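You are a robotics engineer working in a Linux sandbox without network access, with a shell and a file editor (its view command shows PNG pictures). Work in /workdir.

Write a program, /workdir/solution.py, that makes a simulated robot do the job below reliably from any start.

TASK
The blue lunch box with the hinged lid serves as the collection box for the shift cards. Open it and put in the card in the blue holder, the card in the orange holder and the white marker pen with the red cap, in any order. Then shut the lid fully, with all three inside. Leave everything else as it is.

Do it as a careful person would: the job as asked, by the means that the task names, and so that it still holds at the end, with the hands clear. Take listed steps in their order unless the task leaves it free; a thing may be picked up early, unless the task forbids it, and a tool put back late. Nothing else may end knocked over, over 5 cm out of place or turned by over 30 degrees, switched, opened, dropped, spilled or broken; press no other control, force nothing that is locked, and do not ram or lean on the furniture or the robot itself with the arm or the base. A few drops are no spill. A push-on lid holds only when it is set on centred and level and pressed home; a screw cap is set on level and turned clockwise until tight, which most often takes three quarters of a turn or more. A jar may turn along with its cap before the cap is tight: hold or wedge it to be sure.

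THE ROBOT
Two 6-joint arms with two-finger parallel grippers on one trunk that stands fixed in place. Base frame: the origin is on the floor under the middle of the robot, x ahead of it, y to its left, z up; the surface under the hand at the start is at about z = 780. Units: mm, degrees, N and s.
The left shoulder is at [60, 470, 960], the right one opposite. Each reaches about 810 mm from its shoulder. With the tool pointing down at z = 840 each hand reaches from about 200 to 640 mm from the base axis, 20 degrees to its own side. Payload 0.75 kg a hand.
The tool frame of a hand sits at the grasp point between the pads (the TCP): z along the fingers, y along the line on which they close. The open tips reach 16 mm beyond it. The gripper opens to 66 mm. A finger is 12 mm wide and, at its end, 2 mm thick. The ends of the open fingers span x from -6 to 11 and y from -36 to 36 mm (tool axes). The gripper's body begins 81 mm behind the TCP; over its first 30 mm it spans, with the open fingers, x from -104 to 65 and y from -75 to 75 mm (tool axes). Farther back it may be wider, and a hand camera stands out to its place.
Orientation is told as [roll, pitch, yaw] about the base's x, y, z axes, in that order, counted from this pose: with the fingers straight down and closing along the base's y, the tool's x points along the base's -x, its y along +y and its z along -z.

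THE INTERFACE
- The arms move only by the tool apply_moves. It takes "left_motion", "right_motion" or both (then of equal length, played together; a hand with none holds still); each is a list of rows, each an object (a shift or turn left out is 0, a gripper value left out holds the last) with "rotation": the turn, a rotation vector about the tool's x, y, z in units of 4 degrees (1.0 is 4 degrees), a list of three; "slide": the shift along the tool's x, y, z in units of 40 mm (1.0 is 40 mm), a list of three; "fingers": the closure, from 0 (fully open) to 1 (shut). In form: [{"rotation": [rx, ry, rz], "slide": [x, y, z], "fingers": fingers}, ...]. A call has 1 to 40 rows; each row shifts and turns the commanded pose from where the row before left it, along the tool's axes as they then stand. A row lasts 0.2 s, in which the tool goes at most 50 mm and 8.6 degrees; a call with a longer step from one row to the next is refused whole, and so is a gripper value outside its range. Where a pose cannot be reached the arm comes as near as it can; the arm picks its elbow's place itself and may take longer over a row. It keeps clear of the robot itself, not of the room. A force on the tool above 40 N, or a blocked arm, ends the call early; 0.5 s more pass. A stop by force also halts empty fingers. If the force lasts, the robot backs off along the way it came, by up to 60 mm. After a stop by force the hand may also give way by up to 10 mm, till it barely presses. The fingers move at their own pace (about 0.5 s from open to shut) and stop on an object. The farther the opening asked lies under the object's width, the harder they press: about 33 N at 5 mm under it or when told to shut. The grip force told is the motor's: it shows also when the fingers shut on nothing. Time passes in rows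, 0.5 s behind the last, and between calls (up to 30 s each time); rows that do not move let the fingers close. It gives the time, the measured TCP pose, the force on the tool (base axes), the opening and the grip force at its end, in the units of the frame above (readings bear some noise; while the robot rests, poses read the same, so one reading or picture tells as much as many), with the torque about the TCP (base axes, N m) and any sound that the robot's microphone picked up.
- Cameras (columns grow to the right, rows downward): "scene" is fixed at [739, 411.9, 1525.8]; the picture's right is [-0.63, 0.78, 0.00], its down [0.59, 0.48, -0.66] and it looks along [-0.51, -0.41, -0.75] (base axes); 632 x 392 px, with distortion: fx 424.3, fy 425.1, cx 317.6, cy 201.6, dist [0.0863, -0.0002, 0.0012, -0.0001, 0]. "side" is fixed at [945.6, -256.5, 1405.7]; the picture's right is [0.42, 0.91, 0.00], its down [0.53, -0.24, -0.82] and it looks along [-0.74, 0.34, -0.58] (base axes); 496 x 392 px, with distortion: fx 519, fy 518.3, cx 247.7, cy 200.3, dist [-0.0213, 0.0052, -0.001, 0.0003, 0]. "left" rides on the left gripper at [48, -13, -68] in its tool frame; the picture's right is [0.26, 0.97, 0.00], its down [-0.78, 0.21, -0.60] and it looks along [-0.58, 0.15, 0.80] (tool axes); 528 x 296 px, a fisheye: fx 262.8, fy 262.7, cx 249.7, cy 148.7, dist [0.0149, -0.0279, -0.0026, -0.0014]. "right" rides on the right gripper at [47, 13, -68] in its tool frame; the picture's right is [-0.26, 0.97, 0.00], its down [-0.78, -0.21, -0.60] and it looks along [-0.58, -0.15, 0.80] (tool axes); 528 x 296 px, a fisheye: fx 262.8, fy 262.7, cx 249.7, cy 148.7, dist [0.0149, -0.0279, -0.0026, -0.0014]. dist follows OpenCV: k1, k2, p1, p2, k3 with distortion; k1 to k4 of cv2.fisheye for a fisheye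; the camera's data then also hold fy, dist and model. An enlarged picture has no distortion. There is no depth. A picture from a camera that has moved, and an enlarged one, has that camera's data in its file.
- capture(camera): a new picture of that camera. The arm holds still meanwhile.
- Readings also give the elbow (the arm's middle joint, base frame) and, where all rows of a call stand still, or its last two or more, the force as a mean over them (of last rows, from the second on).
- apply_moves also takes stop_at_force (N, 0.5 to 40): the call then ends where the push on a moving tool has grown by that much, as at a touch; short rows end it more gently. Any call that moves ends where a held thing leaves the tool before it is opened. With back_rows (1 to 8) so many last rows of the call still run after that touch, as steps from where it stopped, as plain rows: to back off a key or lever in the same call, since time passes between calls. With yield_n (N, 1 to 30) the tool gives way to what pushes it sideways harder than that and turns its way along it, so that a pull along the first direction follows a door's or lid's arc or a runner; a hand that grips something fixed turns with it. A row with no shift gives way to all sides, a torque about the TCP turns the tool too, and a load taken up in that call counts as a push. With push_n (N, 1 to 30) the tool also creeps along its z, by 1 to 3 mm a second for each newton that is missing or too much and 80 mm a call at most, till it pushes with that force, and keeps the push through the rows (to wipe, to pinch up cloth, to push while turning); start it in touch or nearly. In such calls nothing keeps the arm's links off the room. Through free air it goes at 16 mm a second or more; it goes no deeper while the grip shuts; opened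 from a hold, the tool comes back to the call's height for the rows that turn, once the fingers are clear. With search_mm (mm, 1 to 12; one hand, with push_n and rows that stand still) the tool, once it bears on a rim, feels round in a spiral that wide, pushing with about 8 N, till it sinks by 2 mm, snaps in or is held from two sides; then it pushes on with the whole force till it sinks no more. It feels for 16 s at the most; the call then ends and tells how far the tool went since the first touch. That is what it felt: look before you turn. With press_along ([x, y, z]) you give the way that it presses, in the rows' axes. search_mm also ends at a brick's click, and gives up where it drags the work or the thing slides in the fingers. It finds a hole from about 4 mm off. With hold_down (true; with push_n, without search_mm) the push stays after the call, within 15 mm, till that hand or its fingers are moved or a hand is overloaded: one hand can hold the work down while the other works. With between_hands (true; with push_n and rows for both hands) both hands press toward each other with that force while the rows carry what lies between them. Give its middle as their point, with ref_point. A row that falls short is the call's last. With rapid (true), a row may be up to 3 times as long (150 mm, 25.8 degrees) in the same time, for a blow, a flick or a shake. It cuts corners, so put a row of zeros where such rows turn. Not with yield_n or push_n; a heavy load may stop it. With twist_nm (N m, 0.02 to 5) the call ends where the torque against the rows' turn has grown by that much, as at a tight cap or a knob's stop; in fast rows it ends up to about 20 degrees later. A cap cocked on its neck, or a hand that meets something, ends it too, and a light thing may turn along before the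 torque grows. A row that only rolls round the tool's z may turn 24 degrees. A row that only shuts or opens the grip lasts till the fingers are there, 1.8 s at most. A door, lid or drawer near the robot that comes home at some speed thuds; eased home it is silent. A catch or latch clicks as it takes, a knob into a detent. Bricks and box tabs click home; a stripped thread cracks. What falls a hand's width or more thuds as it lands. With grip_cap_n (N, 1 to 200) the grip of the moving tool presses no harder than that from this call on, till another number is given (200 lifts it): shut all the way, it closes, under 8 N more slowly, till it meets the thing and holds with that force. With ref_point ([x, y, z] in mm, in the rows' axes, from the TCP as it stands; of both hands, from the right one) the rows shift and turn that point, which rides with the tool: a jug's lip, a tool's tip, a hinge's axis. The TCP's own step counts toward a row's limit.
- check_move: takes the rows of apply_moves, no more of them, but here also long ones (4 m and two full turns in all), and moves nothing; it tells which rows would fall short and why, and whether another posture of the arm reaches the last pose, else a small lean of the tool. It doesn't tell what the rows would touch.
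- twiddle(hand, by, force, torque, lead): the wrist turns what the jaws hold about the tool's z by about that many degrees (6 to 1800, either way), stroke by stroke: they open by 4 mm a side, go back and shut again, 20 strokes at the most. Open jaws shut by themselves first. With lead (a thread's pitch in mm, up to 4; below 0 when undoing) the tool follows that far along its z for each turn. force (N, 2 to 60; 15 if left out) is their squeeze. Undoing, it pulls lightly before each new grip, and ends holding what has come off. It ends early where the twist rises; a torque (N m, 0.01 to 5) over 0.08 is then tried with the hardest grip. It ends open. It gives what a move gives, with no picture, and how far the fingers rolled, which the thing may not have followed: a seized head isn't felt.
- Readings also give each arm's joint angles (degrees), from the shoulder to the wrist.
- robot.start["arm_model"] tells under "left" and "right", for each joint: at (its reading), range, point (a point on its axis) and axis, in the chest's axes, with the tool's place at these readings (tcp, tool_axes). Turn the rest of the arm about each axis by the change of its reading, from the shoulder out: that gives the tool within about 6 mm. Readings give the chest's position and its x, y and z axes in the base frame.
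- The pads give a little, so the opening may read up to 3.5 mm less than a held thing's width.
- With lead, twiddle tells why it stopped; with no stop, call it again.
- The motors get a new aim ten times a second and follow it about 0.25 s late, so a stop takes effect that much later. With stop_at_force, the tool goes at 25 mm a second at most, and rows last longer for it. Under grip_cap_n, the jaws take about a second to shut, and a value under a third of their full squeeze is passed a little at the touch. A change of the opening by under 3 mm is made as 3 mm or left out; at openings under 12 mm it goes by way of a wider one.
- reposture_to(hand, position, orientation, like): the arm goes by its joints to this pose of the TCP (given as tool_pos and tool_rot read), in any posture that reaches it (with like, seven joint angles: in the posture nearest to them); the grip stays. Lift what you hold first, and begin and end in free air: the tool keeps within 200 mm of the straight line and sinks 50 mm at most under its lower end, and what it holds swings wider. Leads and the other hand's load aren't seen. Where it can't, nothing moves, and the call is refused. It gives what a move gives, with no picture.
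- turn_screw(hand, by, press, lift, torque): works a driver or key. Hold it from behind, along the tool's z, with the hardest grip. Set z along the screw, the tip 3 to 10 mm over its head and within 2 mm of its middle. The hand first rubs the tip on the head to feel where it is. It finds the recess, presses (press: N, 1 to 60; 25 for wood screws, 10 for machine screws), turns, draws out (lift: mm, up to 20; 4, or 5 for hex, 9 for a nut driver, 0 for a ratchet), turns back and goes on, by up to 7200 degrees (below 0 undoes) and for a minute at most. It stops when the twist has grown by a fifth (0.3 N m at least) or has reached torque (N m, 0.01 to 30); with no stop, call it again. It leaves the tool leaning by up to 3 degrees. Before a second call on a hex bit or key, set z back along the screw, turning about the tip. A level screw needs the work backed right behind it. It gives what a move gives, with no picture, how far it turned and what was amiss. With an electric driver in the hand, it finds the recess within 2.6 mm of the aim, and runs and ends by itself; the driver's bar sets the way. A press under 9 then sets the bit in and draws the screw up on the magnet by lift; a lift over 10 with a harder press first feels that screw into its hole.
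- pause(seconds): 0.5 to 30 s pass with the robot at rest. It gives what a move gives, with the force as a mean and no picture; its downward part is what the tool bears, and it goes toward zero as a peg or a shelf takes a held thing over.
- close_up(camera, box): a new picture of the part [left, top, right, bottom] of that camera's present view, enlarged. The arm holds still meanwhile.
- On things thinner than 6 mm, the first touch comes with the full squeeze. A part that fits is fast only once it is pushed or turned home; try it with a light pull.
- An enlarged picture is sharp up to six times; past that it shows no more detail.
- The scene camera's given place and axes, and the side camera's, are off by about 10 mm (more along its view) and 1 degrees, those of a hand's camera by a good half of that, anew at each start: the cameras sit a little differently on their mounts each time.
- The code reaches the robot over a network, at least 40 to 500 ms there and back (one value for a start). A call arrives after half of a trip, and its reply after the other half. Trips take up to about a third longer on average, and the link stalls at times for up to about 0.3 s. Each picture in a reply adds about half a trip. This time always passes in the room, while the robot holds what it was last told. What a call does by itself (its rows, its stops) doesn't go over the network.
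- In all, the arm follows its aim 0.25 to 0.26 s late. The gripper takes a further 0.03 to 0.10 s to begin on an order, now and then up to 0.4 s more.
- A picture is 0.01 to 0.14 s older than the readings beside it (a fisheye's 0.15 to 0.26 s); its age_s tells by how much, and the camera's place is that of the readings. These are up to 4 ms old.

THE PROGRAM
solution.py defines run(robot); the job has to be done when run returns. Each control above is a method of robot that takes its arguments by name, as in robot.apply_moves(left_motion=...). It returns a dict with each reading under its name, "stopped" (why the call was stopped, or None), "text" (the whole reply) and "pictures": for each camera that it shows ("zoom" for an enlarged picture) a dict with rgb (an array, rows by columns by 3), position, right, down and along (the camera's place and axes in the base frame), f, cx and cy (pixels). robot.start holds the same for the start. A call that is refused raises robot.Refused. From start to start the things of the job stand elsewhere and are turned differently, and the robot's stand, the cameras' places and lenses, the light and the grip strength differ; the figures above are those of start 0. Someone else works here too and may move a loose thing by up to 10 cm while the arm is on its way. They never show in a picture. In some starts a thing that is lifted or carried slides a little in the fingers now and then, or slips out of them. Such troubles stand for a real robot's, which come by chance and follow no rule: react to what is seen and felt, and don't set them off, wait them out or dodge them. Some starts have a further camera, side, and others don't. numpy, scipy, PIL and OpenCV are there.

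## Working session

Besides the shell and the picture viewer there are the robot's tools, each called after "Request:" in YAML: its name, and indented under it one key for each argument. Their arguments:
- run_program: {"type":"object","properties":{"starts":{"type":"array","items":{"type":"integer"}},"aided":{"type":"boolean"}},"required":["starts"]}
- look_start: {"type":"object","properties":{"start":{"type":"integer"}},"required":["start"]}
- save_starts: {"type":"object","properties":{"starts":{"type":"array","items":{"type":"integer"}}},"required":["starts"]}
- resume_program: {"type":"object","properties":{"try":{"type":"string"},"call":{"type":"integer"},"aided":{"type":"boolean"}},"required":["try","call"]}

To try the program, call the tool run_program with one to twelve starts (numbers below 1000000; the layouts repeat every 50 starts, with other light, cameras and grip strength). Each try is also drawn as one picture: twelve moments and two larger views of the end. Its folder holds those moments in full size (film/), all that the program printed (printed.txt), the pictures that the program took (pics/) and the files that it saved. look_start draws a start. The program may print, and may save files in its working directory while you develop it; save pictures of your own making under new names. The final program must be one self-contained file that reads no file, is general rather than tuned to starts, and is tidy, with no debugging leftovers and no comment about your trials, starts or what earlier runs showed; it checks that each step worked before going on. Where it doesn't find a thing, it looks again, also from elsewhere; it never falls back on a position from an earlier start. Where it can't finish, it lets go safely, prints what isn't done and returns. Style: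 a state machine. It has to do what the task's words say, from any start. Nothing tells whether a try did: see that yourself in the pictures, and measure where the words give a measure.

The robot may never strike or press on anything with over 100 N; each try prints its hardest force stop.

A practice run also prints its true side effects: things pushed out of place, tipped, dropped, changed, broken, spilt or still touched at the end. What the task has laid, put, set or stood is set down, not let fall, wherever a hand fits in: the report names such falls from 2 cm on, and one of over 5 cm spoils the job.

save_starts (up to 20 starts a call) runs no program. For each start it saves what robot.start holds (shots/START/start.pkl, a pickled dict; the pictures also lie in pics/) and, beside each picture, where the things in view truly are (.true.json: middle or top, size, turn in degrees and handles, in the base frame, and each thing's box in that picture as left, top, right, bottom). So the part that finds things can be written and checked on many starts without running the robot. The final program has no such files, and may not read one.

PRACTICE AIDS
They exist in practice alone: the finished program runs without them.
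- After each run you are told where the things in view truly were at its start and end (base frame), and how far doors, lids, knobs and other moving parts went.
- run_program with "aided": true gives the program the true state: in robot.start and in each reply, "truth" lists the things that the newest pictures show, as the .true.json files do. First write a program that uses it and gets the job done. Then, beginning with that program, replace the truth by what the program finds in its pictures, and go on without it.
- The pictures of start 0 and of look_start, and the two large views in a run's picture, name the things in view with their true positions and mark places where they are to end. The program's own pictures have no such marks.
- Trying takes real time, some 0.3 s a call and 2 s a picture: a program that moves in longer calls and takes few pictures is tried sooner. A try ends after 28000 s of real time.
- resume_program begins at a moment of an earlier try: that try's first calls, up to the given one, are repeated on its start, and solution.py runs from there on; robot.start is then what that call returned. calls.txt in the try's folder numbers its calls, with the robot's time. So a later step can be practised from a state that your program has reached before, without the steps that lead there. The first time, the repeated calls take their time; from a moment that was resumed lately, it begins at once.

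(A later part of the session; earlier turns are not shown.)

Request:
run_program:
  starts: [168,157,169,171,172,173,174,175,176,177]
  aided: true

```text
start 168: the program ran to its end; ended at 513 s after 168 calls; force stops 0; side effects: none; picture: runs/036_start168/film.png
truly, at the start (base frame, mm): second lunch box lid middle [452.0, 49.0, 847.0], turned to -0.0 degrees (shut 0.0, open 105.0); shift card holder middle [489.0, 262.0, 783.0], turned 17.0 degrees; shift card holder middle [362.0, -168.0, 783.0], turned -18.0 degrees; marker pen middle [320.0, -9.0, 789.0], turned -94.0 degrees; lunch box middle [449.0, 49.0, 801.0], turned 102.0 degrees; steel hob knob middle [399.0, -292.0, 792.0], turned 176.0 degrees; steel hob knob middle [451.0, -291.0, 792.0], turned -180.0 degrees; steel hob knob middle [498.0, -292.0, 792.0], turned -177.0 degrees; drilled valve casting middle [592.0, -38.0, 792.0], turned 180.0 degrees; 20 mm gauge block middle [565.0, -250.0, 790.0], turned -176.0 degrees; height gauge set key middle [700.0, -181.0, 977.0], slid to -0.0 (shut 0.0, open 5.0); height gauge plunger middle [700.0, -210.0, 1004.0], slid to -0.0 (shut 0.0, open 60.0)
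truly, at the end (base frame, mm): second lunch box lid middle [439.0, 47.0, 847.0], turned to -0.0 degrees (shut 0.0, open 105.0); shift card holder middle [428.0, 66.0, 787.0], turned 15.0 degrees; shift card holder middle [444.0, -5.0, 787.0], turned -74.0 degrees; marker pen middle [461.0, 54.0, 799.0], turned -72.0 degrees; steel hob knob middle [399.0, -292.0, 792.0], turned 176.0 degrees; steel hob knob middle [451.0, -291.0, 792.0], turned -180.0 degrees; steel hob knob middle [498.0, -292.0, 792.0], turned -177.0 degrees; lunch box middle [436.0, 46.0, 801.0], turned 104.0 degrees
truly, parts that move: second lunch box lid turns from 0 (shut) to 105 (open) degrees: -0 at the start, -0 to 105 on the way, -0 at the end; height gauge set key slides from 0 (shut) to 5 (open) mm: -0 at the start, -0 to -0 on the way, -0 at the end; height gauge plunger slides from 0 (shut) to 60 (open) mm: -0 at the start, -0 to -0 on the way, -0 at the end; main bench right drawer slides from 0 (shut) to 320 (open) mm: 0 at the start, 0 to 0 on the way, 0 at the end
Done: both cards and the pen are in the shut box.
{'pick': 4, 'set_down': 1, 'open_lid': 1, 'aim': 3, 'stow': 3, 'shut_lid': 1} {} 538s

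start 157: the program ran to its end; ended at 398 s after 146 calls; force stops 0; side effects: none; picture: runs/036_start157/film.png
truly, at the start (base frame, mm): second lunch box lid middle [392.0, 10.0, 847.0], turned to -0.0 degrees (shut 0.0, open 105.0); shift card holder middle [251.0, 148.0, 783.0], turned -21.0 degrees; shift card holder middle [388.0, -174.0, 783.0], turned -36.0 degrees; marker pen middle [274.0, -65.0, 789.0], turned -70.0 degrees; lunch box middle [395.0, 10.0, 801.0], turned -90.0 degrees; steel hob knob middle [299.0, -292.0, 792.0], turned 176.0 degrees; steel hob knob middle [351.0, -291.0, 792.0], turned -180.0 degrees; height gauge set key middle [600.0, -181.0, 977.0], slid to -0.0 (shut 0.0, open 5.0); height gauge plunger middle [600.0, -210.0, 1004.0], slid to -0.0 (shut 0.0, open 60.0); steel hob knob middle [398.0, -292.0, 792.0], turned -177.0 degrees; 20 mm gauge block middle [465.0, -250.0, 790.0], turned -176.0 degrees; drilled valve casting middle [512.0, -38.0, 792.0], turned 180.0 degrees; drilled valve casting middle [587.0, -39.0, 792.0], turned 180.0 degrees
truly, at the end (base frame, mm): second lunch box lid middle [403.0, 11.0, 847.0], turned to -0.0 degrees (shut 0.0, open 105.0); shift card holder middle [398.0, 35.0, 787.0], turned 0.0 degrees; shift card holder middle [408.0, -34.0, 787.0], turned -1.0 degrees; marker pen middle [385.0, 12.0, 799.0], turned -90.0 degrees; steel hob knob middle [299.0, -292.0, 792.0], turned 176.0 degrees; steel hob knob middle [351.0, -291.0, 792.0], turned -180.0 degrees; steel hob knob middle [398.0, -292.0, 792.0], turned -177.0 degrees; 20 mm gauge block middle [465.0, -250.0, 790.0], turned -176.0 degrees; cotton rag middle [437.0, -452.0, 781.0], its own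 corners [[571.0, -364.0, 781.0], [314.0, -359.0, 782.0], [307.0, -531.0, 781.0], [563.0, -536.0, 781.0]], 100% lying open; lunch box middle [406.0, 11.0, 801.0], turned -91.0 degrees; height gauge plunger middle [600.0, -210.0, 1004.0], slid to -0.0 (shut 0.0, open 60.0); height gauge set key middle [600.0, -181.0, 977.0], slid to -0.0 (shut 0.0, open 5.0)
truly, parts that move: second lunch box lid turns from 0 (shut) to 105 (open) degrees: -0 at the start, -0 to 105 on the way, -0 at the end; height gauge set key slides from 0 (shut) to 5 (open) mm: -0 at the start, -0 to -0 on the way, -0 at the end; height gauge plunger slides from 0 (shut) to 60 (open) mm: -0 at the start, -0 to -0 on the way, -0 at the end; main bench right drawer slides from 0 (shut) to 320 (open) mm: 0 at the start, 0 to 0 on the way, 0 at the end
Done: both cards and the pen are in the shut box.
{'open_lid': 1, 'aim': 3, 'pick': 3, 'stow': 3, 'shut_lid': 1} {} 389s

start 169: the program ran to its end; ended at 398 s after 148 calls; force stops 0; side effects: none; picture: runs/036_start169/film.png
truly, at the start (base frame, mm): second lunch box lid middle [479.0, -11.0, 847.0], turned to -0.0 degrees (shut 0.0, open 105.0); shift card holder middle [563.0, 196.0, 783.0], turned -47.0 degrees; shift card holder middle [443.0, -191.0, 783.0], turned -158.0 degrees; marker pen middle [337.0, -138.0, 789.0], turned -104.0 degrees; height gauge plunger middle [600.0, -260.0, 1004.0], slid to -0.0 (shut 0.0, open 60.0); height gauge set key middle [600.0, -231.0, 977.0], slid to -0.0 (shut 0.0, open 5.0); steel hob knob middle [299.0, -342.0, 792.0], turned 176.0 degrees; steel hob knob middle [351.0, -341.0, 792.0], turned -180.0 degrees; steel hob knob middle [398.0, -342.0, 792.0],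 turned -177.0 degrees; 20 mm gauge block middle [465.0, -300.0, 790.0], turned -176.0 degrees; lunch box middle [482.0, -11.0, 801.0], turned -88.0 degrees
truly, at the end (base frame, mm): second lunch box lid middle [491.0, -9.0, 847.0], turned to -0.0 degrees (shut 0.0, open 105.0); shift card holder middle [492.0, 20.0, 787.0], turned -30.0 degrees; lunch box top [493.0, -9.0, 784.0], turned -89.0 degrees; shift card holder middle [496.0, -35.0, 793.0], turned -166.0 degrees; marker pen middle [468.0, -2.0, 799.0], turned -108.0 degrees; steel hob knob middle [299.0, -342.0, 792.0], turned 176.0 degrees; steel hob knob middle [351.0, -341.0, 792.0], turned -180.0 degrees; steel hob knob middle [398.0, -342.0, 792.0], turned -177.0 degrees; 20 mm gauge block middle [465.0, -300.0, 790.0], turned -176.0 degrees; height gauge plunger middle [600.0, -260.0, 1004.0], slid to -0.0 (shut 0.0, open 60.0); height gauge set key middle [600.0, -231.0, 977.0], slid to -0.0 (shut 0.0, open 5.0)
truly, parts that move: second lunch box lid turns from 0 (shut) to 105 (open) degrees: -0 at the start, -0 to 105 on the way, -0 at the end; height gauge plunger slides from 0 (shut) to 60 (open) mm: -0 at the start, -0 to -0 on the way, -0 at the end; height gauge set key slides from 0 (shut) to 5 (open) mm: -0 at the start, -0 to -0 on the way, -0 at the end; main bench right drawer slides from 0 (shut) to 320 (open) mm: 0 at the start, 0 to 0 on the way, 0 at the end
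Done: both cards and the pen are in the shut box.
{'open_lid': 1, 'aim': 3, 'pick': 3, 'stow': 3, 'shut_lid': 1} {} 381s

start 171: the program ran to its end; ended at 526 s after 210 calls; force stops 0; side effects: none; picture: runs/036_start171/film.png
truly, at the start (base frame, mm): second lunch box lid middle [510.0, 67.0, 847.0], turned to -0.0 degrees (shut 0.0, open 105.0); shift card holder middle [671.0, 179.0, 783.0], turned -39.0 degrees; shift card holder middle [340.0, -105.0, 783.0], turned 33.0 degrees; marker pen middle [347.0, 138.0, 789.0], turned 129.0 degrees; height gauge set key middle [600.0, -181.0, 977.0], slid to -0.0 (shut 0.0, open 5.0); steel hob knob middle [299.0, -292.0, 792.0], turned 176.0 degrees; height gauge plunger middle [600.0, -210.0, 1004.0], slid to -0.0 (shut 0.0, open 60.0); steel hob knob middle [351.0, -291.0, 792.0], turned -180.0 degrees; steel hob knob middle [398.0, -292.0, 792.0], turned -177.0 degrees; lunch box middle [513.0, 68.0, 801.0], turned -77.0 degrees; 20 mm gauge block middle [465.0, -250.0, 790.0], turned -176.0 degrees
truly, at the end (base frame, mm): second lunch box lid middle [516.0, 70.0, 847.0], turned to -0.0 degrees (shut 0.0, open 105.0); shift card holder middle [513.0, 96.0, 787.0], turned -2.0 degrees; lunch box top [519.0, 70.0, 784.0], turned -77.0 degrees; shift card holder middle [520.0, 76.0, 793.0], turned 163.0 degrees; marker pen middle [501.0, 88.0, 805.0], turned 103.0 degrees; steel hob knob middle [299.0, -292.0, 792.0], turned 176.0 degrees; steel hob knob middle [351.0, -291.0, 792.0], turned -180.0 degrees; steel hob knob middle [398.0, -292.0, 792.0], turned -177.0 degrees; 20 mm gauge block middle [465.0, -250.0, 790.0], turned -176.0 degrees; cotton rag middle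 [437.0, -452.0, 781.0], its own corners [[571.0, -364.0, 781.0], [314.0, -359.0, 782.0], [307.0, -531.0, 781.0], [563.0, -536.0, 781.0]], 100% lying open; height gauge plunger middle [600.0, -210.0, 1004.0], slid to -0.0 (shut 0.0, open 60.0); height gauge set key middle [600.0, -181.0, 977.0], slid to -0.0 (shut 0.0, open 5.0)
truly, parts that move: second lunch box lid turns from 0 (shut) to 105 (open) degrees: -0 at the start, -0 to 105 on the way, -0 at the end; height gauge set key slides from 0 (shut) to 5 (open) mm: -0 at the start, -0 to -0 on the way, -0 at the end; height gauge plunger slides from 0 (shut) to 60 (open) mm: -0 at the start, -0 to -0 on the way, -0 at the end; main bench right drawer slides from 0 (shut) to 320 (open) mm: 0 at the start, 0 to 0 on the way, 0 at the end
Setback in stow: the left arm stopped: stopped in row 3 (left hand): the held thing left the tool; the commanded pose is now the measured one
Done: both cards and the pen are in the shut box.
{'pick': 6, 'set_down': 2, 'open_lid': 1, 'aim': 4, 'stow': 4, 'recover': 1, 'shut_lid': 1} {'blue card': 0} 526s

start 172: the program ran to its end; ended at 475 s after 164 calls; force stops 0; side effects: none; picture: runs/036_start172/film.png
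truly, at the start (base frame, mm): second lunch box lid middle [487.0, 51.0, 847.0], turned to -0.0 degrees (shut 0.0, open 105.0); shift card holder middle [473.0, 218.0, 783.0], turned 163.0 degrees; shift card holder middle [346.0, -98.0, 783.0], turned -137.0 degrees; marker pen middle [321.0, 34.0, 789.0], turned 107.0 degrees; lunch box middle [490.0, 51.0, 801.0], turned -90.0 degrees; steel hob knob middle [349.0, -292.0, 792.0], turned 176.0 degrees; steel hob knob middle [401.0, -291.0, 792.0], turned -180.0 degrees; steel hob knob middle [448.0, -292.0, 792.0], turned -177.0 degrees; height gauge set key middle [650.0, -181.0, 977.0], slid to -0.0 (shut 0.0, open 5.0); height gauge plunger middle [650.0, -210.0, 1004.0], slid to -0.0 (shut 0.0, open 60.0); 20 mm gauge block middle [515.0, -250.0, 790.0], turned -176.0 degrees; drilled valve casting middle [607.0, 2.0, 792.0], turned 180.0 degrees
truly, at the end (base frame, mm): second lunch box lid middle [497.0, 51.0, 847.0], turned to -0.0 degrees (shut 0.0, open 105.0); shift card holder middle [500.0, 71.0, 787.0], turned 180.0 degrees; lunch box top [500.0, 51.0, 784.0], turned -90.0 degrees; shift card holder middle [494.0, 51.0, 793.0], turned 0.0 degrees; marker pen middle [480.0, 54.0, 805.0], turned 90.0 degrees; steel hob knob middle [349.0, -292.0, 792.0], turned 176.0 degrees; steel hob knob middle [401.0, -291.0, 792.0], turned -180.0 degrees; steel hob knob middle [448.0, -292.0, 792.0], turned -177.0 degrees; 20 mm gauge block middle [515.0, -250.0, 790.0], turned -176.0 degrees
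truly, parts that move: second lunch box lid turns from 0 (shut) to 105 (open) degrees: -0 at the start, -0 to 105 on the way, -0 at the end; height gauge set key slides from 0 (shut) to 5 (open) mm: -0 at the start, -0 to -0 on the way, -0 at the end; height gauge plunger slides from 0 (shut) to 60 (open) mm: -0 at the start, -0 to -0 on the way, -0 at the end; main bench right drawer slides from 0 (shut) to 320 (open) mm: 0 at the start, 0 to 0 on the way, 0 at the end
Done: both cards and the pen are in the shut box.
{'pick': 4, 'set_down': 1, 'open_lid': 1, 'aim': 3, 'stow': 3, 'shut_lid': 1} {} 407s

start 173: the program ran to its end; ended at 492 s after 166 calls; force stops 0; side effects: none; picture: runs/036_start173/film.png
truly, at the start (base frame, mm): second lunch box lid middle [524.0, 60.0, 847.0], turned to -0.0 degrees (shut 0.0, open 105.0); shift card holder middle [443.0, 252.0, 783.0], turned 0.0 degrees; shift card holder middle [394.0, -75.0, 783.0], turned 176.0 degrees; marker pen middle [379.0, 124.0, 789.0], turned 75.0 degrees; steel hob knob middle [299.0, -242.0, 792.0], turned 176.0 degrees; steel hob knob middle [351.0, -241.0, 792.0], turned -180.0 degrees; height gauge plunger middle [600.0, -160.0, 1004.0], slid to -0.0 (shut 0.0, open 60.0); steel hob knob middle [398.0, -242.0, 792.0], turned -177.0 degrees; height gauge set key middle [600.0, -131.0, 977.0], slid to -0.0 (shut 0.0, open 5.0); 20 mm gauge block middle [465.0, -200.0, 790.0], turned -176.0 degrees; lunch box middle [527.0, 60.0, 801.0], turned -90.0 degrees
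truly, at the end (base frame, mm): second lunch box lid middle [533.0, 59.0, 847.0], turned to -0.0 degrees (shut 0.0, open 105.0); shift card holder middle [526.0, 80.0, 787.0], turned 0.0 degrees; lunch box top [536.0, 59.0, 784.0], turned -90.0 degrees; shift card holder middle [538.0, 79.0, 793.0], turned 151.0 degrees; marker pen middle [524.0, 80.0, 805.0], turned 105.0 degrees; steel hob knob middle [299.0, -242.0, 792.0], turned 176.0 degrees; steel hob knob middle [351.0, -241.0, 792.0], turned -180.0 degrees; steel hob knob middle [398.0, -242.0, 792.0], turned -177.0 degrees; 20 mm gauge block middle [465.0, -200.0, 790.0], turned -176.0 degrees; cotton rag middle [437.0, -402.0, 781.0], its own corners [[571.0, -314.0, 781.0], [314.0, -309.0, 782.0], [307.0, -481.0, 781.0], [563.0, -486.0, 781.0]], 100% lying open
truly, parts that move: second lunch box lid turns from 0 (shut) to 105 (open) degrees: -0 at the start, -0 to 105 on the way, -0 at the end; height gauge plunger slides from 0 (shut) to 60 (open) mm: -0 at the start, -0 to -0 on the way, -0 at the end; height gauge set key slides from 0 (shut) to 5 (open) mm: -0 at the start, -0 to -0 on the way, -0 at the end; main bench right drawer slides from 0 (shut) to 320 (open) mm: 0 at the start, 0 to 0 on the way, 0 at the end
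Done: both cards and the pen are in the shut box.
{'pick': 4, 'set_down': 1, 'open_lid': 1, 'aim': 3, 'stow': 3, 'shut_lid': 1} {} 460s

start 174: the program ran to its end; ended at 483 s after 168 calls; force stops 0; side effects: none; picture: runs/036_start174/film.png
truly, at the start (base frame, mm): second lunch box lid middle [372.0, -40.0, 847.0], turned to -0.0 degrees (shut 0.0, open 105.0); shift card holder middle [342.0, 141.0, 783.0], turned 101.0 degrees; shift card holder middle [302.0, -253.0, 783.0], turned 134.0 degrees; marker pen middle [266.0, -15.0, 789.0], turned -91.0 degrees; lunch box middle [375.0, -40.0, 801.0], turned -90.0 degrees; height gauge plunger middle [600.0, -260.0, 1004.0], slid to -0.0 (shut 0.0, open 60.0); height gauge set key middle [600.0, -231.0, 977.0], slid to -0.0 (shut 0.0, open 5.0); steel hob knob middle [299.0, -342.0, 792.0], turned 176.0 degrees; steel hob knob middle [351.0, -341.0, 792.0], turned -180.0 degrees; steel hob knob middle [398.0, -342.0, 792.0], turned -177.0 degrees; drilled valve casting middle [492.0, -88.0, 792.0], turned -180.0 degrees; 20 mm gauge block middle [465.0, -300.0, 790.0], turned -176.0 degrees; drilled valve casting middle [568.0, -89.0, 792.0], turned -180.0 degrees
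truly, at the end (base frame, mm): second lunch box lid middle [382.0, -33.0, 847.0], turned to -0.0 degrees (shut 0.0, open 105.0); shift card holder middle [386.0, 15.0, 787.0], turned 17.0 degrees; lunch box top [385.0, -33.0, 784.0], turned -88.0 degrees; marker pen middle [366.0, -31.0, 799.0], turned -88.0 degrees; steel hob knob middle [299.0, -342.0, 792.0], turned 176.0 degrees; steel hob knob middle [351.0, -341.0, 792.0], turned -180.0 degrees; steel hob knob middle [398.0, -342.0, 792.0], turned -177.0 degrees; 20 mm gauge block middle [465.0, -300.0, 790.0], turned -176.0 degrees; lunch box middle [385.0, -33.0, 801.0], turned -88.0 degrees; height gauge plunger middle [600.0, -260.0, 1004.0], slid to -0.0 (shut 0.0, open 60.0); height gauge set key middle [600.0, -231.0, 977.0], slid to -0.0 (shut 0.0, open 5.0); cotton rag middle [438.0, -502.0, 781.0], its own corners [[571.0, -413.0, 781.0], [315.0, -409.0, 782.0], [307.0, -581.0, 781.0], [564.0, -586.0, 781.0]], 100% lying open; drilled valve casting middle [492.0, -88.0, 792.0], turned -180.0 degrees
truly, parts that move: second lunch box lid turns from 0 (shut) to 105 (open) degrees: -0 at the start, -0 to 105 on the way, -0 at the end; height gauge plunger slides from 0 (shut) to 60 (open) mm: -0 at the start, -0 to -0 on the way, -0 at the end; height gauge set key slides from 0 (shut) to 5 (open) mm: -0 at the start, -0 to -0 on the way, -0 at the end
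Setback in pick: the blue card is not where it was
Done: both cards and the pen are in the shut box.
{'open_lid': 1, 'aim': 4, 'pick': 4, 'recover': 1, 'stow': 3, 'shut_lid': 1} {} 448s

start 175: the program ran to its end; ended at 432 s after 157 calls; force stops 0; side effects: none; picture: runs/036_start175/film.png
truly, at the start (base frame, mm): second lunch box lid middle [445.0, 10.0, 847.0], turned to -0.0 degrees (shut 0.0, open 105.0); shift card holder middle [292.0, 208.0, 783.0], turned 37.0 degrees; shift card holder middle [436.0, -163.0, 783.0], turned -65.0 degrees; marker pen middle [288.0, -81.0, 789.0], turned 108.0 degrees; lunch box middle [448.0, 10.0, 801.0], turned -90.0 degrees; steel hob knob middle [349.0, -292.0, 792.0], turned 176.0 degrees; steel hob knob middle [401.0, -291.0, 792.0], turned -180.0 degrees; steel hob knob middle [448.0, -292.0, 792.0], turned -177.0 degrees; height gauge set key middle [650.0, -181.0, 977.0], slid to -0.0 (shut 0.0, open 5.0); height gauge plunger middle [650.0, -210.0, 1004.0], slid to -0.0 (shut 0.0, open 60.0); 20 mm gauge block middle [515.0, -250.0, 790.0], turned -176.0 degrees; drilled valve casting middle [565.0, -38.0, 792.0], turned -180.0 degrees
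truly, at the end (base frame, mm): second lunch box lid middle [456.0, 9.0, 847.0], turned to -0.0 degrees (shut 0.0, open 105.0); shift card holder middle [458.0, 55.0, 787.0], turned 15.0 degrees; shift card holder middle [460.0, -43.0, 787.0], turned -15.0 degrees; marker pen middle [445.0, 28.0, 799.0], turned 90.0 degrees; steel hob knob middle [349.0, -292.0, 792.0], turned 176.0 degrees; steel hob knob middle [401.0, -291.0, 792.0], turned -180.0 degrees; steel hob knob middle [448.0, -292.0, 792.0], turned -177.0 degrees; 20 mm gauge block middle [515.0, -250.0, 790.0], turned -176.0 degrees
truly, parts that move: second lunch box lid turns from 0 (shut) to 105 (open) degrees: -0 at the start, -0 to 105 on the way, -0 at the end; height gauge set key slides from 0 (shut) to 5 (open) mm: -0 at the start, -0 to -0 on the way, -0 at the end; height gauge plunger slides from 0 (shut) to 60 (open) mm: -0 at the start, -0 to -0 on the way, -0 at the end
Setback in pick: the orange card is not where it was
Done: both cards and the pen are in the shut box.
{'open_lid': 1, 'aim': 4, 'pick': 4, 'stow': 3, 'recover': 1, 'shut_lid': 1} {} 402s

start 176: the program ran to its end; ended at 608 s after 202 calls; force stops 0; side effects: none; picture: runs/036_start176/film.png
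truly, at the start (base frame, mm): second lunch box lid middle [499.0, 2.0, 847.0], turned to -0.0 degrees (shut 0.0, open 105.0); shift card holder middle [482.0, 212.0, 783.0], turned 148.0 degrees; shift card holder middle [318.0, -121.0, 783.0], turned 4.0 degrees; marker pen middle [299.0, -7.0, 789.0], turned -59.0 degrees; steel hob knob middle [349.0, -292.0, 792.0], turned 176.0 degrees; steel hob knob middle [401.0, -291.0, 792.0], turned -180.0 degrees; steel hob knob middle [448.0, -292.0, 792.0], turned -177.0 degrees; height gauge plunger middle [650.0, -210.0, 1004.0], slid to -0.0 (shut 0.0, open 60.0); height gauge set key middle [650.0, -181.0, 977.0], slid to -0.0 (shut 0.0, open 5.0); 20 mm gauge block middle [515.0, -250.0, 790.0], turned -176.0 degrees; lunch box middle [496.0, 2.0, 801.0], turned 93.0 degrees; cotton rag middle [487.0, -452.0, 781.0], its own corners [[621.0, -364.0, 781.0], [364.0, -359.0, 782.0], [357.0, -531.0, 781.0], [613.0, -536.0, 781.0]], 100% lying open
truly, at the end (base frame, mm): second lunch box lid middle [507.0, 7.0, 847.0], turned to -0.0 degrees (shut 0.0, open 105.0); shift card holder middle [502.0, 35.0, 787.0], turned 167.0 degrees; lunch box top [504.0, 7.0, 784.0], turned 92.0 degrees; shift card holder middle [510.0, -15.0, 791.0], turned -87.0 degrees; marker pen middle [503.0, -15.0, 803.0], turned -119.0 degrees; steel hob knob middle [349.0, -292.0, 792.0], turned 176.0 degrees; steel hob knob middle [401.0, -291.0, 792.0], turned -180.0 degrees; steel hob knob middle [448.0, -292.0, 792.0], turned -177.0 degrees; 20 mm gauge block middle [515.0, -250.0, 790.0], turned -176.0 degrees
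truly, parts that move: second lunch box lid turns from 0 (shut) to 105 (open) degrees: -0 at the start, -0 to 105 on the way, -0 at the end; height gauge plunger slides from 0 (shut) to 60 (open) mm: -0 at the start, -0 to -0 on the way, -0 at the end; height gauge set key slides from 0 (shut) to 5 (open) mm: -0 at the start, -0 to -0 on the way, -0 at the end; main bench right drawer slides from 0 (shut) to 320 (open) mm: 0 at the start, 0 to 0 on the way, 0 at the end
Done: both cards and the pen are in the shut box.
{'pick': 4, 'set_down': 1, 'drag': 2, 'open_lid': 1, 'aim': 3, 'stow': 3, 'shut_lid': 1} {} 652s

start 177: the program ran to its end; ended at 670 s after 238 calls; force stops 1, the hardest at 40 N; side effects: none; picture: runs/036_start177/film.png
truly, at the start (base frame, mm): second lunch box lid middle [621.0, 33.0, 847.0], turned to -0.0 degrees (shut 0.0, open 105.0); shift card holder middle [392.0, 156.0, 783.0], turned 143.0 degrees; shift card holder middle [414.0, -236.0, 783.0], turned -175.0 degrees; marker pen middle [294.0, -160.0, 789.0], turned 92.0 degrees; steel hob knob middle [349.0, -342.0, 792.0], turned 176.0 degrees; steel hob knob middle [401.0, -341.0, 792.0], turned -180.0 degrees; steel hob knob middle [448.0, -342.0, 792.0], turned -177.0 degrees; height gauge set key middle [650.0, -231.0, 977.0], slid to -0.0 (shut 0.0, open 5.0); height gauge plunger middle [650.0, -260.0, 1004.0], slid to -0.0 (shut 0.0, open 60.0); 20 mm gauge block middle [515.0, -300.0, 790.0], turned -176.0 degrees
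truly, at the end (base frame, mm): second lunch box lid middle [629.0, 28.0, 847.0], turned to -0.0 degrees (shut 0.0, open 105.0); steel hob knob middle [349.0, -342.0, 792.0], turned 176.0 degrees; steel hob knob middle [401.0, -341.0, 792.0], turned -180.0 degrees; steel hob knob middle [448.0, -342.0, 792.0], turned -177.0 degrees; 20 mm gauge block middle [515.0, -300.0, 790.0], turned -176.0 degrees
truly, parts that move: second lunch box lid turns from 0 (shut) to 105 (open) degrees: -0 at the start, -0 to 105 on the way, -0 at the end; height gauge set key slides from 0 (shut) to 5 (open) mm: -0 at the start, -0 to -0 on the way, -0 at the end; height gauge plunger slides from 0 (shut) to 60 (open) mm: -0 at the start, -0 to -0 on the way, -0 at the end; main bench right drawer slides from 0 (shut) to 320 (open) mm: 0 at the start, 0 to 0 on the way, 0 at the end
Setback in pick: the left arm stopped: stopped in row 1 (left hand): the force on the tool passed its limit at 40 N (the readings are from after the stop); the commanded pose is now the measured one
Done: both cards and the pen are in the shut box.
{'pick': 5, 'set_down': 1, 'drag': 2, 'open_lid': 1, 'aim': 4, 'stow': 3, 'recover': 1, 'shut_lid': 1} {'orange card': 0} 674s
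```

```bash
cd /workdir && ls && cat dev/build.sh && wc -l src/* && ls runs 2>/dev/null | tail -5
```

```text
dev
pics
runs
shots
solution.py
src
start0
tmp
#!/bin/bash
cd /workdir; if [ "$1" = final ]; then cat src/p*.py > solution.py; else cat src/p*.py dev/debug.py > solution.py; fi
python3 -c "
import ast;ast.parse(open('solution.py').read())"; python3 -m pyflakes solution.py 2>/dev/null; wc -l solution.py
  126 src/p1_geometry.py
  176 src/p2_vision.py
  267 src/p3_shapes.py
  158 src/p4_room.py
  433 src/p5_plans.py
  185 src/p6_arm.py
  630 src/p7_job.py
 1975 total
036_start173
036_start174
036_start175
036_start176
036_start177
```

```bash
cd /workdir && cat dev/debug.py && cat dev/show.sh && dev/build.sh
```

```text
# ======== debug wrapper
import pickle, time, os
np.set_printoptions(precision=1, suppress=True, linewidth=200)
LOG = open('log.txt', 'w'); TR = {}; T0 = time.time(); NPIC = [0]
def log(*a):
    print(*a, file=LOG, flush=True)
def note_truth(r):
    cards = []
    for t in r.get('truth', []) or []:
        if 'lid' in t['name'] and 'pivot' in t:
            u = -np.cross(t['axis'], Z); c = np.array(t['pivot']) + 71 * u
            TR['box'] = np.array([c[0], c[1], np.degrees(np.arctan2(u[1], u[0]))]); TR['lid'] = t['now']
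        if t['name'] == 'shift card holder': cards.append(np.array([*t['centre'][:2], t['yaw'], t['centre'][2] - TABLE]))
        if t['name'] == 'marker pen': TR['pen'] = np.array([*t['centre'][:2], t['yaw'], t['centre'][2] - TABLE])
        if 'plunger' in t['name']: TR['gauge'] = np.array([*t['centre'][:2], 0])
    if cards: TR['cards'] = cards
def terr(name, place):
    if name == 'box':
        if 'box' not in TR: return ''
        e = place - TR['box']; e[2] = wrap(e[2]); return e
    c = [TR['pen']] if name == 'pen' and 'pen' in TR else TR.get('cards', []) if name != 'pen' else []
    if not c: return ''
    t = min(c, key=lambda t: norm(t[:2] - place[:2])); e = place - t[:3]; e[2] = wrap(e[2], 180); return e
class Spy:
    def __init__(s, r): s.r = r; s.start = r.start; s.Refused = r.Refused; note_truth(r.start); s.n = 0
    def __getattr__(s, k):
        def f(**a):
            r = getattr(s.r, k)(**a); note_truth(r); s.n += 1
            h = [l for l in (r.get('text') or '').split('\n') if 'heard' in l]
            if h: log('   call', s.n, h, 'lid', TR.get('lid'))
            if r.get('stopped'): log('   call', s.n, 'STOPPED', r['stopped'])
            return r
        return f
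def wrapf(owner, name, after):
    old = getattr(owner, name) if not isinstance(owner, dict) else owner[name]
    def new(*a, **k):
        r = old(*a, **k); after(r, *a, **k); return r
    new.__name__ = name
    if isinstance(owner, dict): owner[name] = new
    else: setattr(owner, name, new)
SHN = {id(v): k for k, v in {**ITEMS, **{k + ' back': v for k, v in BACKS.items()}, 'blue card vivid': BACKS_IN_BOX['blue card'], 'shut': SHUT_BOX, 'open': OPEN_BOX}.items()}
def after_find(f, view, shape, centre, radius, yaws=None, *a, **k):
    n = SHN.get(id(shape), '?')
    if k: return
    cam = 'H' if view.fisheye else 'F%d' % view.rgb.shape[1]
    log('     find', cam, n, radius, None if f is None else ('sc %.2f sup %.2f' % (f.score, f.support), f.place, 'err', terr('box' if n in ('shut', 'open') else n, f.place), 'x', f.x[3:]).__repr__().replace('array', '').replace("'", ''))
wrapf(globals(), 'find', after_find); wrapf(globals(), 'find_lunch_box', after_find)
wrapf(globals(), 'front_evidence', lambda r, f: log('     front %.2f' % r, f.place))
def after_search(r, view, shape, centre, radius, yaws=None, surround='table', cell=3):
    if surround != 'table': log('     inside %.2f' % r[0], r[1], terr(SHN.get(id(shape)), r[1]))
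wrapf(globals(), 'search', after_search)
wrapf(globals(), 'find_gauge', lambda r, v: log('     gauge %.2f' % r[0], r[1], TR.get('gauge')))
wrapf(globals(), 'plan_look', lambda r, sc, arm, pts, pos, *a: log('     lookout', r.hand, '%.1f' % r.cost, r.position - pos))
wrapf(globals(), 'plan_lid', lambda r, sc, box, k: log('     plan_lid', k[0].__name__, r.hand, '%.1f' % r.cost, r.width) if box is sc.box else 0)
wrapf(globals(), 'rim_cover', lambda r, f: log('     rim cover', r, 'sup %.2f' % f.support))
wrapf(globals(), 'plan_retreat', lambda r, sc, p: log('     retreat', r - sc.box, 'point', in_place(sc.box, p)))
DUMP = []
_look = Arm.look
def look2(arm):
    v = _look(arm); v.dump = dict(rgb=v.rgb, position=v.position.copy(), axes=v.axes.copy(), pivot=v.pivot.copy(), seen=v.seen.astype(bool), focal=v.focal, centre=v.centre, dist=v.distortion, hand=arm.hand, told=arm.told, twist=arm.twist, lift=arm.lift, truth=copy.deepcopy(TR), load=arm.load is not None, width=arm.width); arm.last = v.dump
    return v
Arm.look = look2
_sb = Job.sight_box
def sight_box2(j, arm, *a):
    prior = j.scene.box.copy(); f = _sb(j, arm, *a); DUMP.append(dict(arm.last, kind='open' if j.scene.lid_open else 'shut', prior=prior, place=None if f is None else f.place, twist2=arm.twist, lift2=arm.lift))
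    log('    sight box', None if f is None else ('sup %.2f' % f.support, 'err', terr('box', f.place), 'dev', f.deviation).__repr__().replace('array', '').replace("'", ''), 'twist', to_rotvec(arm.twist), 'lift %.1f' % arm.lift); return f
Job.sight_box = sight_box2
def after_item(r, j, arm, name, *a):
    DUMP.append(dict(arm.last, kind=name, place=j.scene.loose[name], err=terr(name, j.scene.loose[name]), twist2=arm.twist, lift2=arm.lift))
    log('    sight', name, 'twist', to_rotvec(arm.twist), 'lift %.1f' % arm.lift)
wrapf(Job, 'sight_item', after_item)
def after_moved(r, j):
    note = ''
    arm = next((a for a in j.arms.values() if a.load is not None), None)
    if arm is not None:
        name = j.plan.name
        c = arm.position + arm.axes @ arm.load.mean(0); ts = [TR['pen']] if name == 'pen' and 'pen' in TR else TR.get('cards', [])
        if ts:
            t = min(ts, key=lambda t: norm(t[:2] - c[:2])); note = ('true-believed', np.array([t[0], t[1], t[3] + TABLE]) - c, 'underside', t[3] - SIZE[name][2] / 2, 'pick lift %.1f box lift %.1f' % (getattr(j, 'pick_lift', np.nan), arm.lift), 'box off', terr('box', j.scene.box + j.error_at_box[2]))
    log('    GATE moved', r, *note)
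wrapf(Job, 'box_has_moved', after_moved)
wrapf(Job, 'pick', lambda r, j: setattr(j, 'pick_lift', j.arms[j.plan.hand].lift))
wrapf(globals(), 'plan_transport', lambda r, sc, arm, p, a, c: log('     transport %.1f of %.1f' % (r[0], np.ravel(c)[r[1] if np.size(c) > 1 else 0]), 'len %.0f' % norm(np.diff(r[2], axis=0)).sum(), 'spin %.0f' % (16 * to_rotvec(r[3][1] @ r[3][0].T)[2])))
wrapf(Arm, 'touch_down', lambda r, arm, *a: log('    touched: lift %.1f' % arm.lift))
wrapf(Job, 'play', lambda r, j, st, pl, *a: log('    played', st.name, 'lid', TR.get('lid'), 'box', TR.get('box')))
def after_line(r, arm, positions, axes=None, step=10, touching=False):
    if touching: log('     line', arm.hand, 'off', arm.position - np.reshape(positions, (-1, 3))[-1], 'F', arm.reply[arm.hand + '_wrist_force'], 'w', arm.width)
wrapf(Arm, 'line', after_line)
wrapf(Arm, 'grip', lambda r, arm, w: log('     grip', w, arm.width) if w == 0 else 0)
def state_wrap(name):
    old = getattr(Job, name)
    def new(j):
        p = j.plan
        extra = (p.name, p.hand, '%.1f' % p.cost, getattr(p, 'grip', ''), getattr(p, 'into_box', '')) if name in ('pick', 'drag', 'stow', 'set_down') else ()
        log('[%d %.0fs]' % (j.robot.n, time.time() - T0), name, *extra)
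        try: r = old(j)
        except Exception as e:
            log('   EXC', repr(e)); raise
        if name in ('survey', 'find_box'):
            sc = j.scene; log('    =', 'open' if sc.lid_open else 'shut', TR.get('lid'), 'box', sc.box, terr('box', sc.box), 'home', j.home, 'front %.2f' % j.front, {n[:1]: p.round().tolist() for n, p in sc.loose.items()}, list(sc.stowed))
        if name == 'choose' and j.berth is not None and norm(j.berth - j.scene.box) > 5: log('    berth', j.berth - j.scene.box)
        return r
    new.__name__ = name; setattr(Job, name, new)
for n in 'find_box survey search choose drag open_lid aim pick set_down stow shut_lid press_lid clear_rim make_room recover finish'.split(): state_wrap(n)
def run(robot):
    j = Job(Spy(robot)); j.run(); pickle.dump(DUMP, open('dump.pkl', 'wb')); print({k: v for k, v in j.counts.items() if k not in ('survey', 'choose', 'find_box', 'finish')}, dict(j.misses), '%.0fs' % (time.time() - T0))
#!/bin/bash
grep -v "find F\|lookout\|plan_lid\|choose\|survey$\|gauge\|     front\|grip 0.0" /workdir/runs/$1/log.txt | sed -E 's/ +/ /g; s/\[ /[/g' | cut -c1-${2:-170}
2083 solution.py
```

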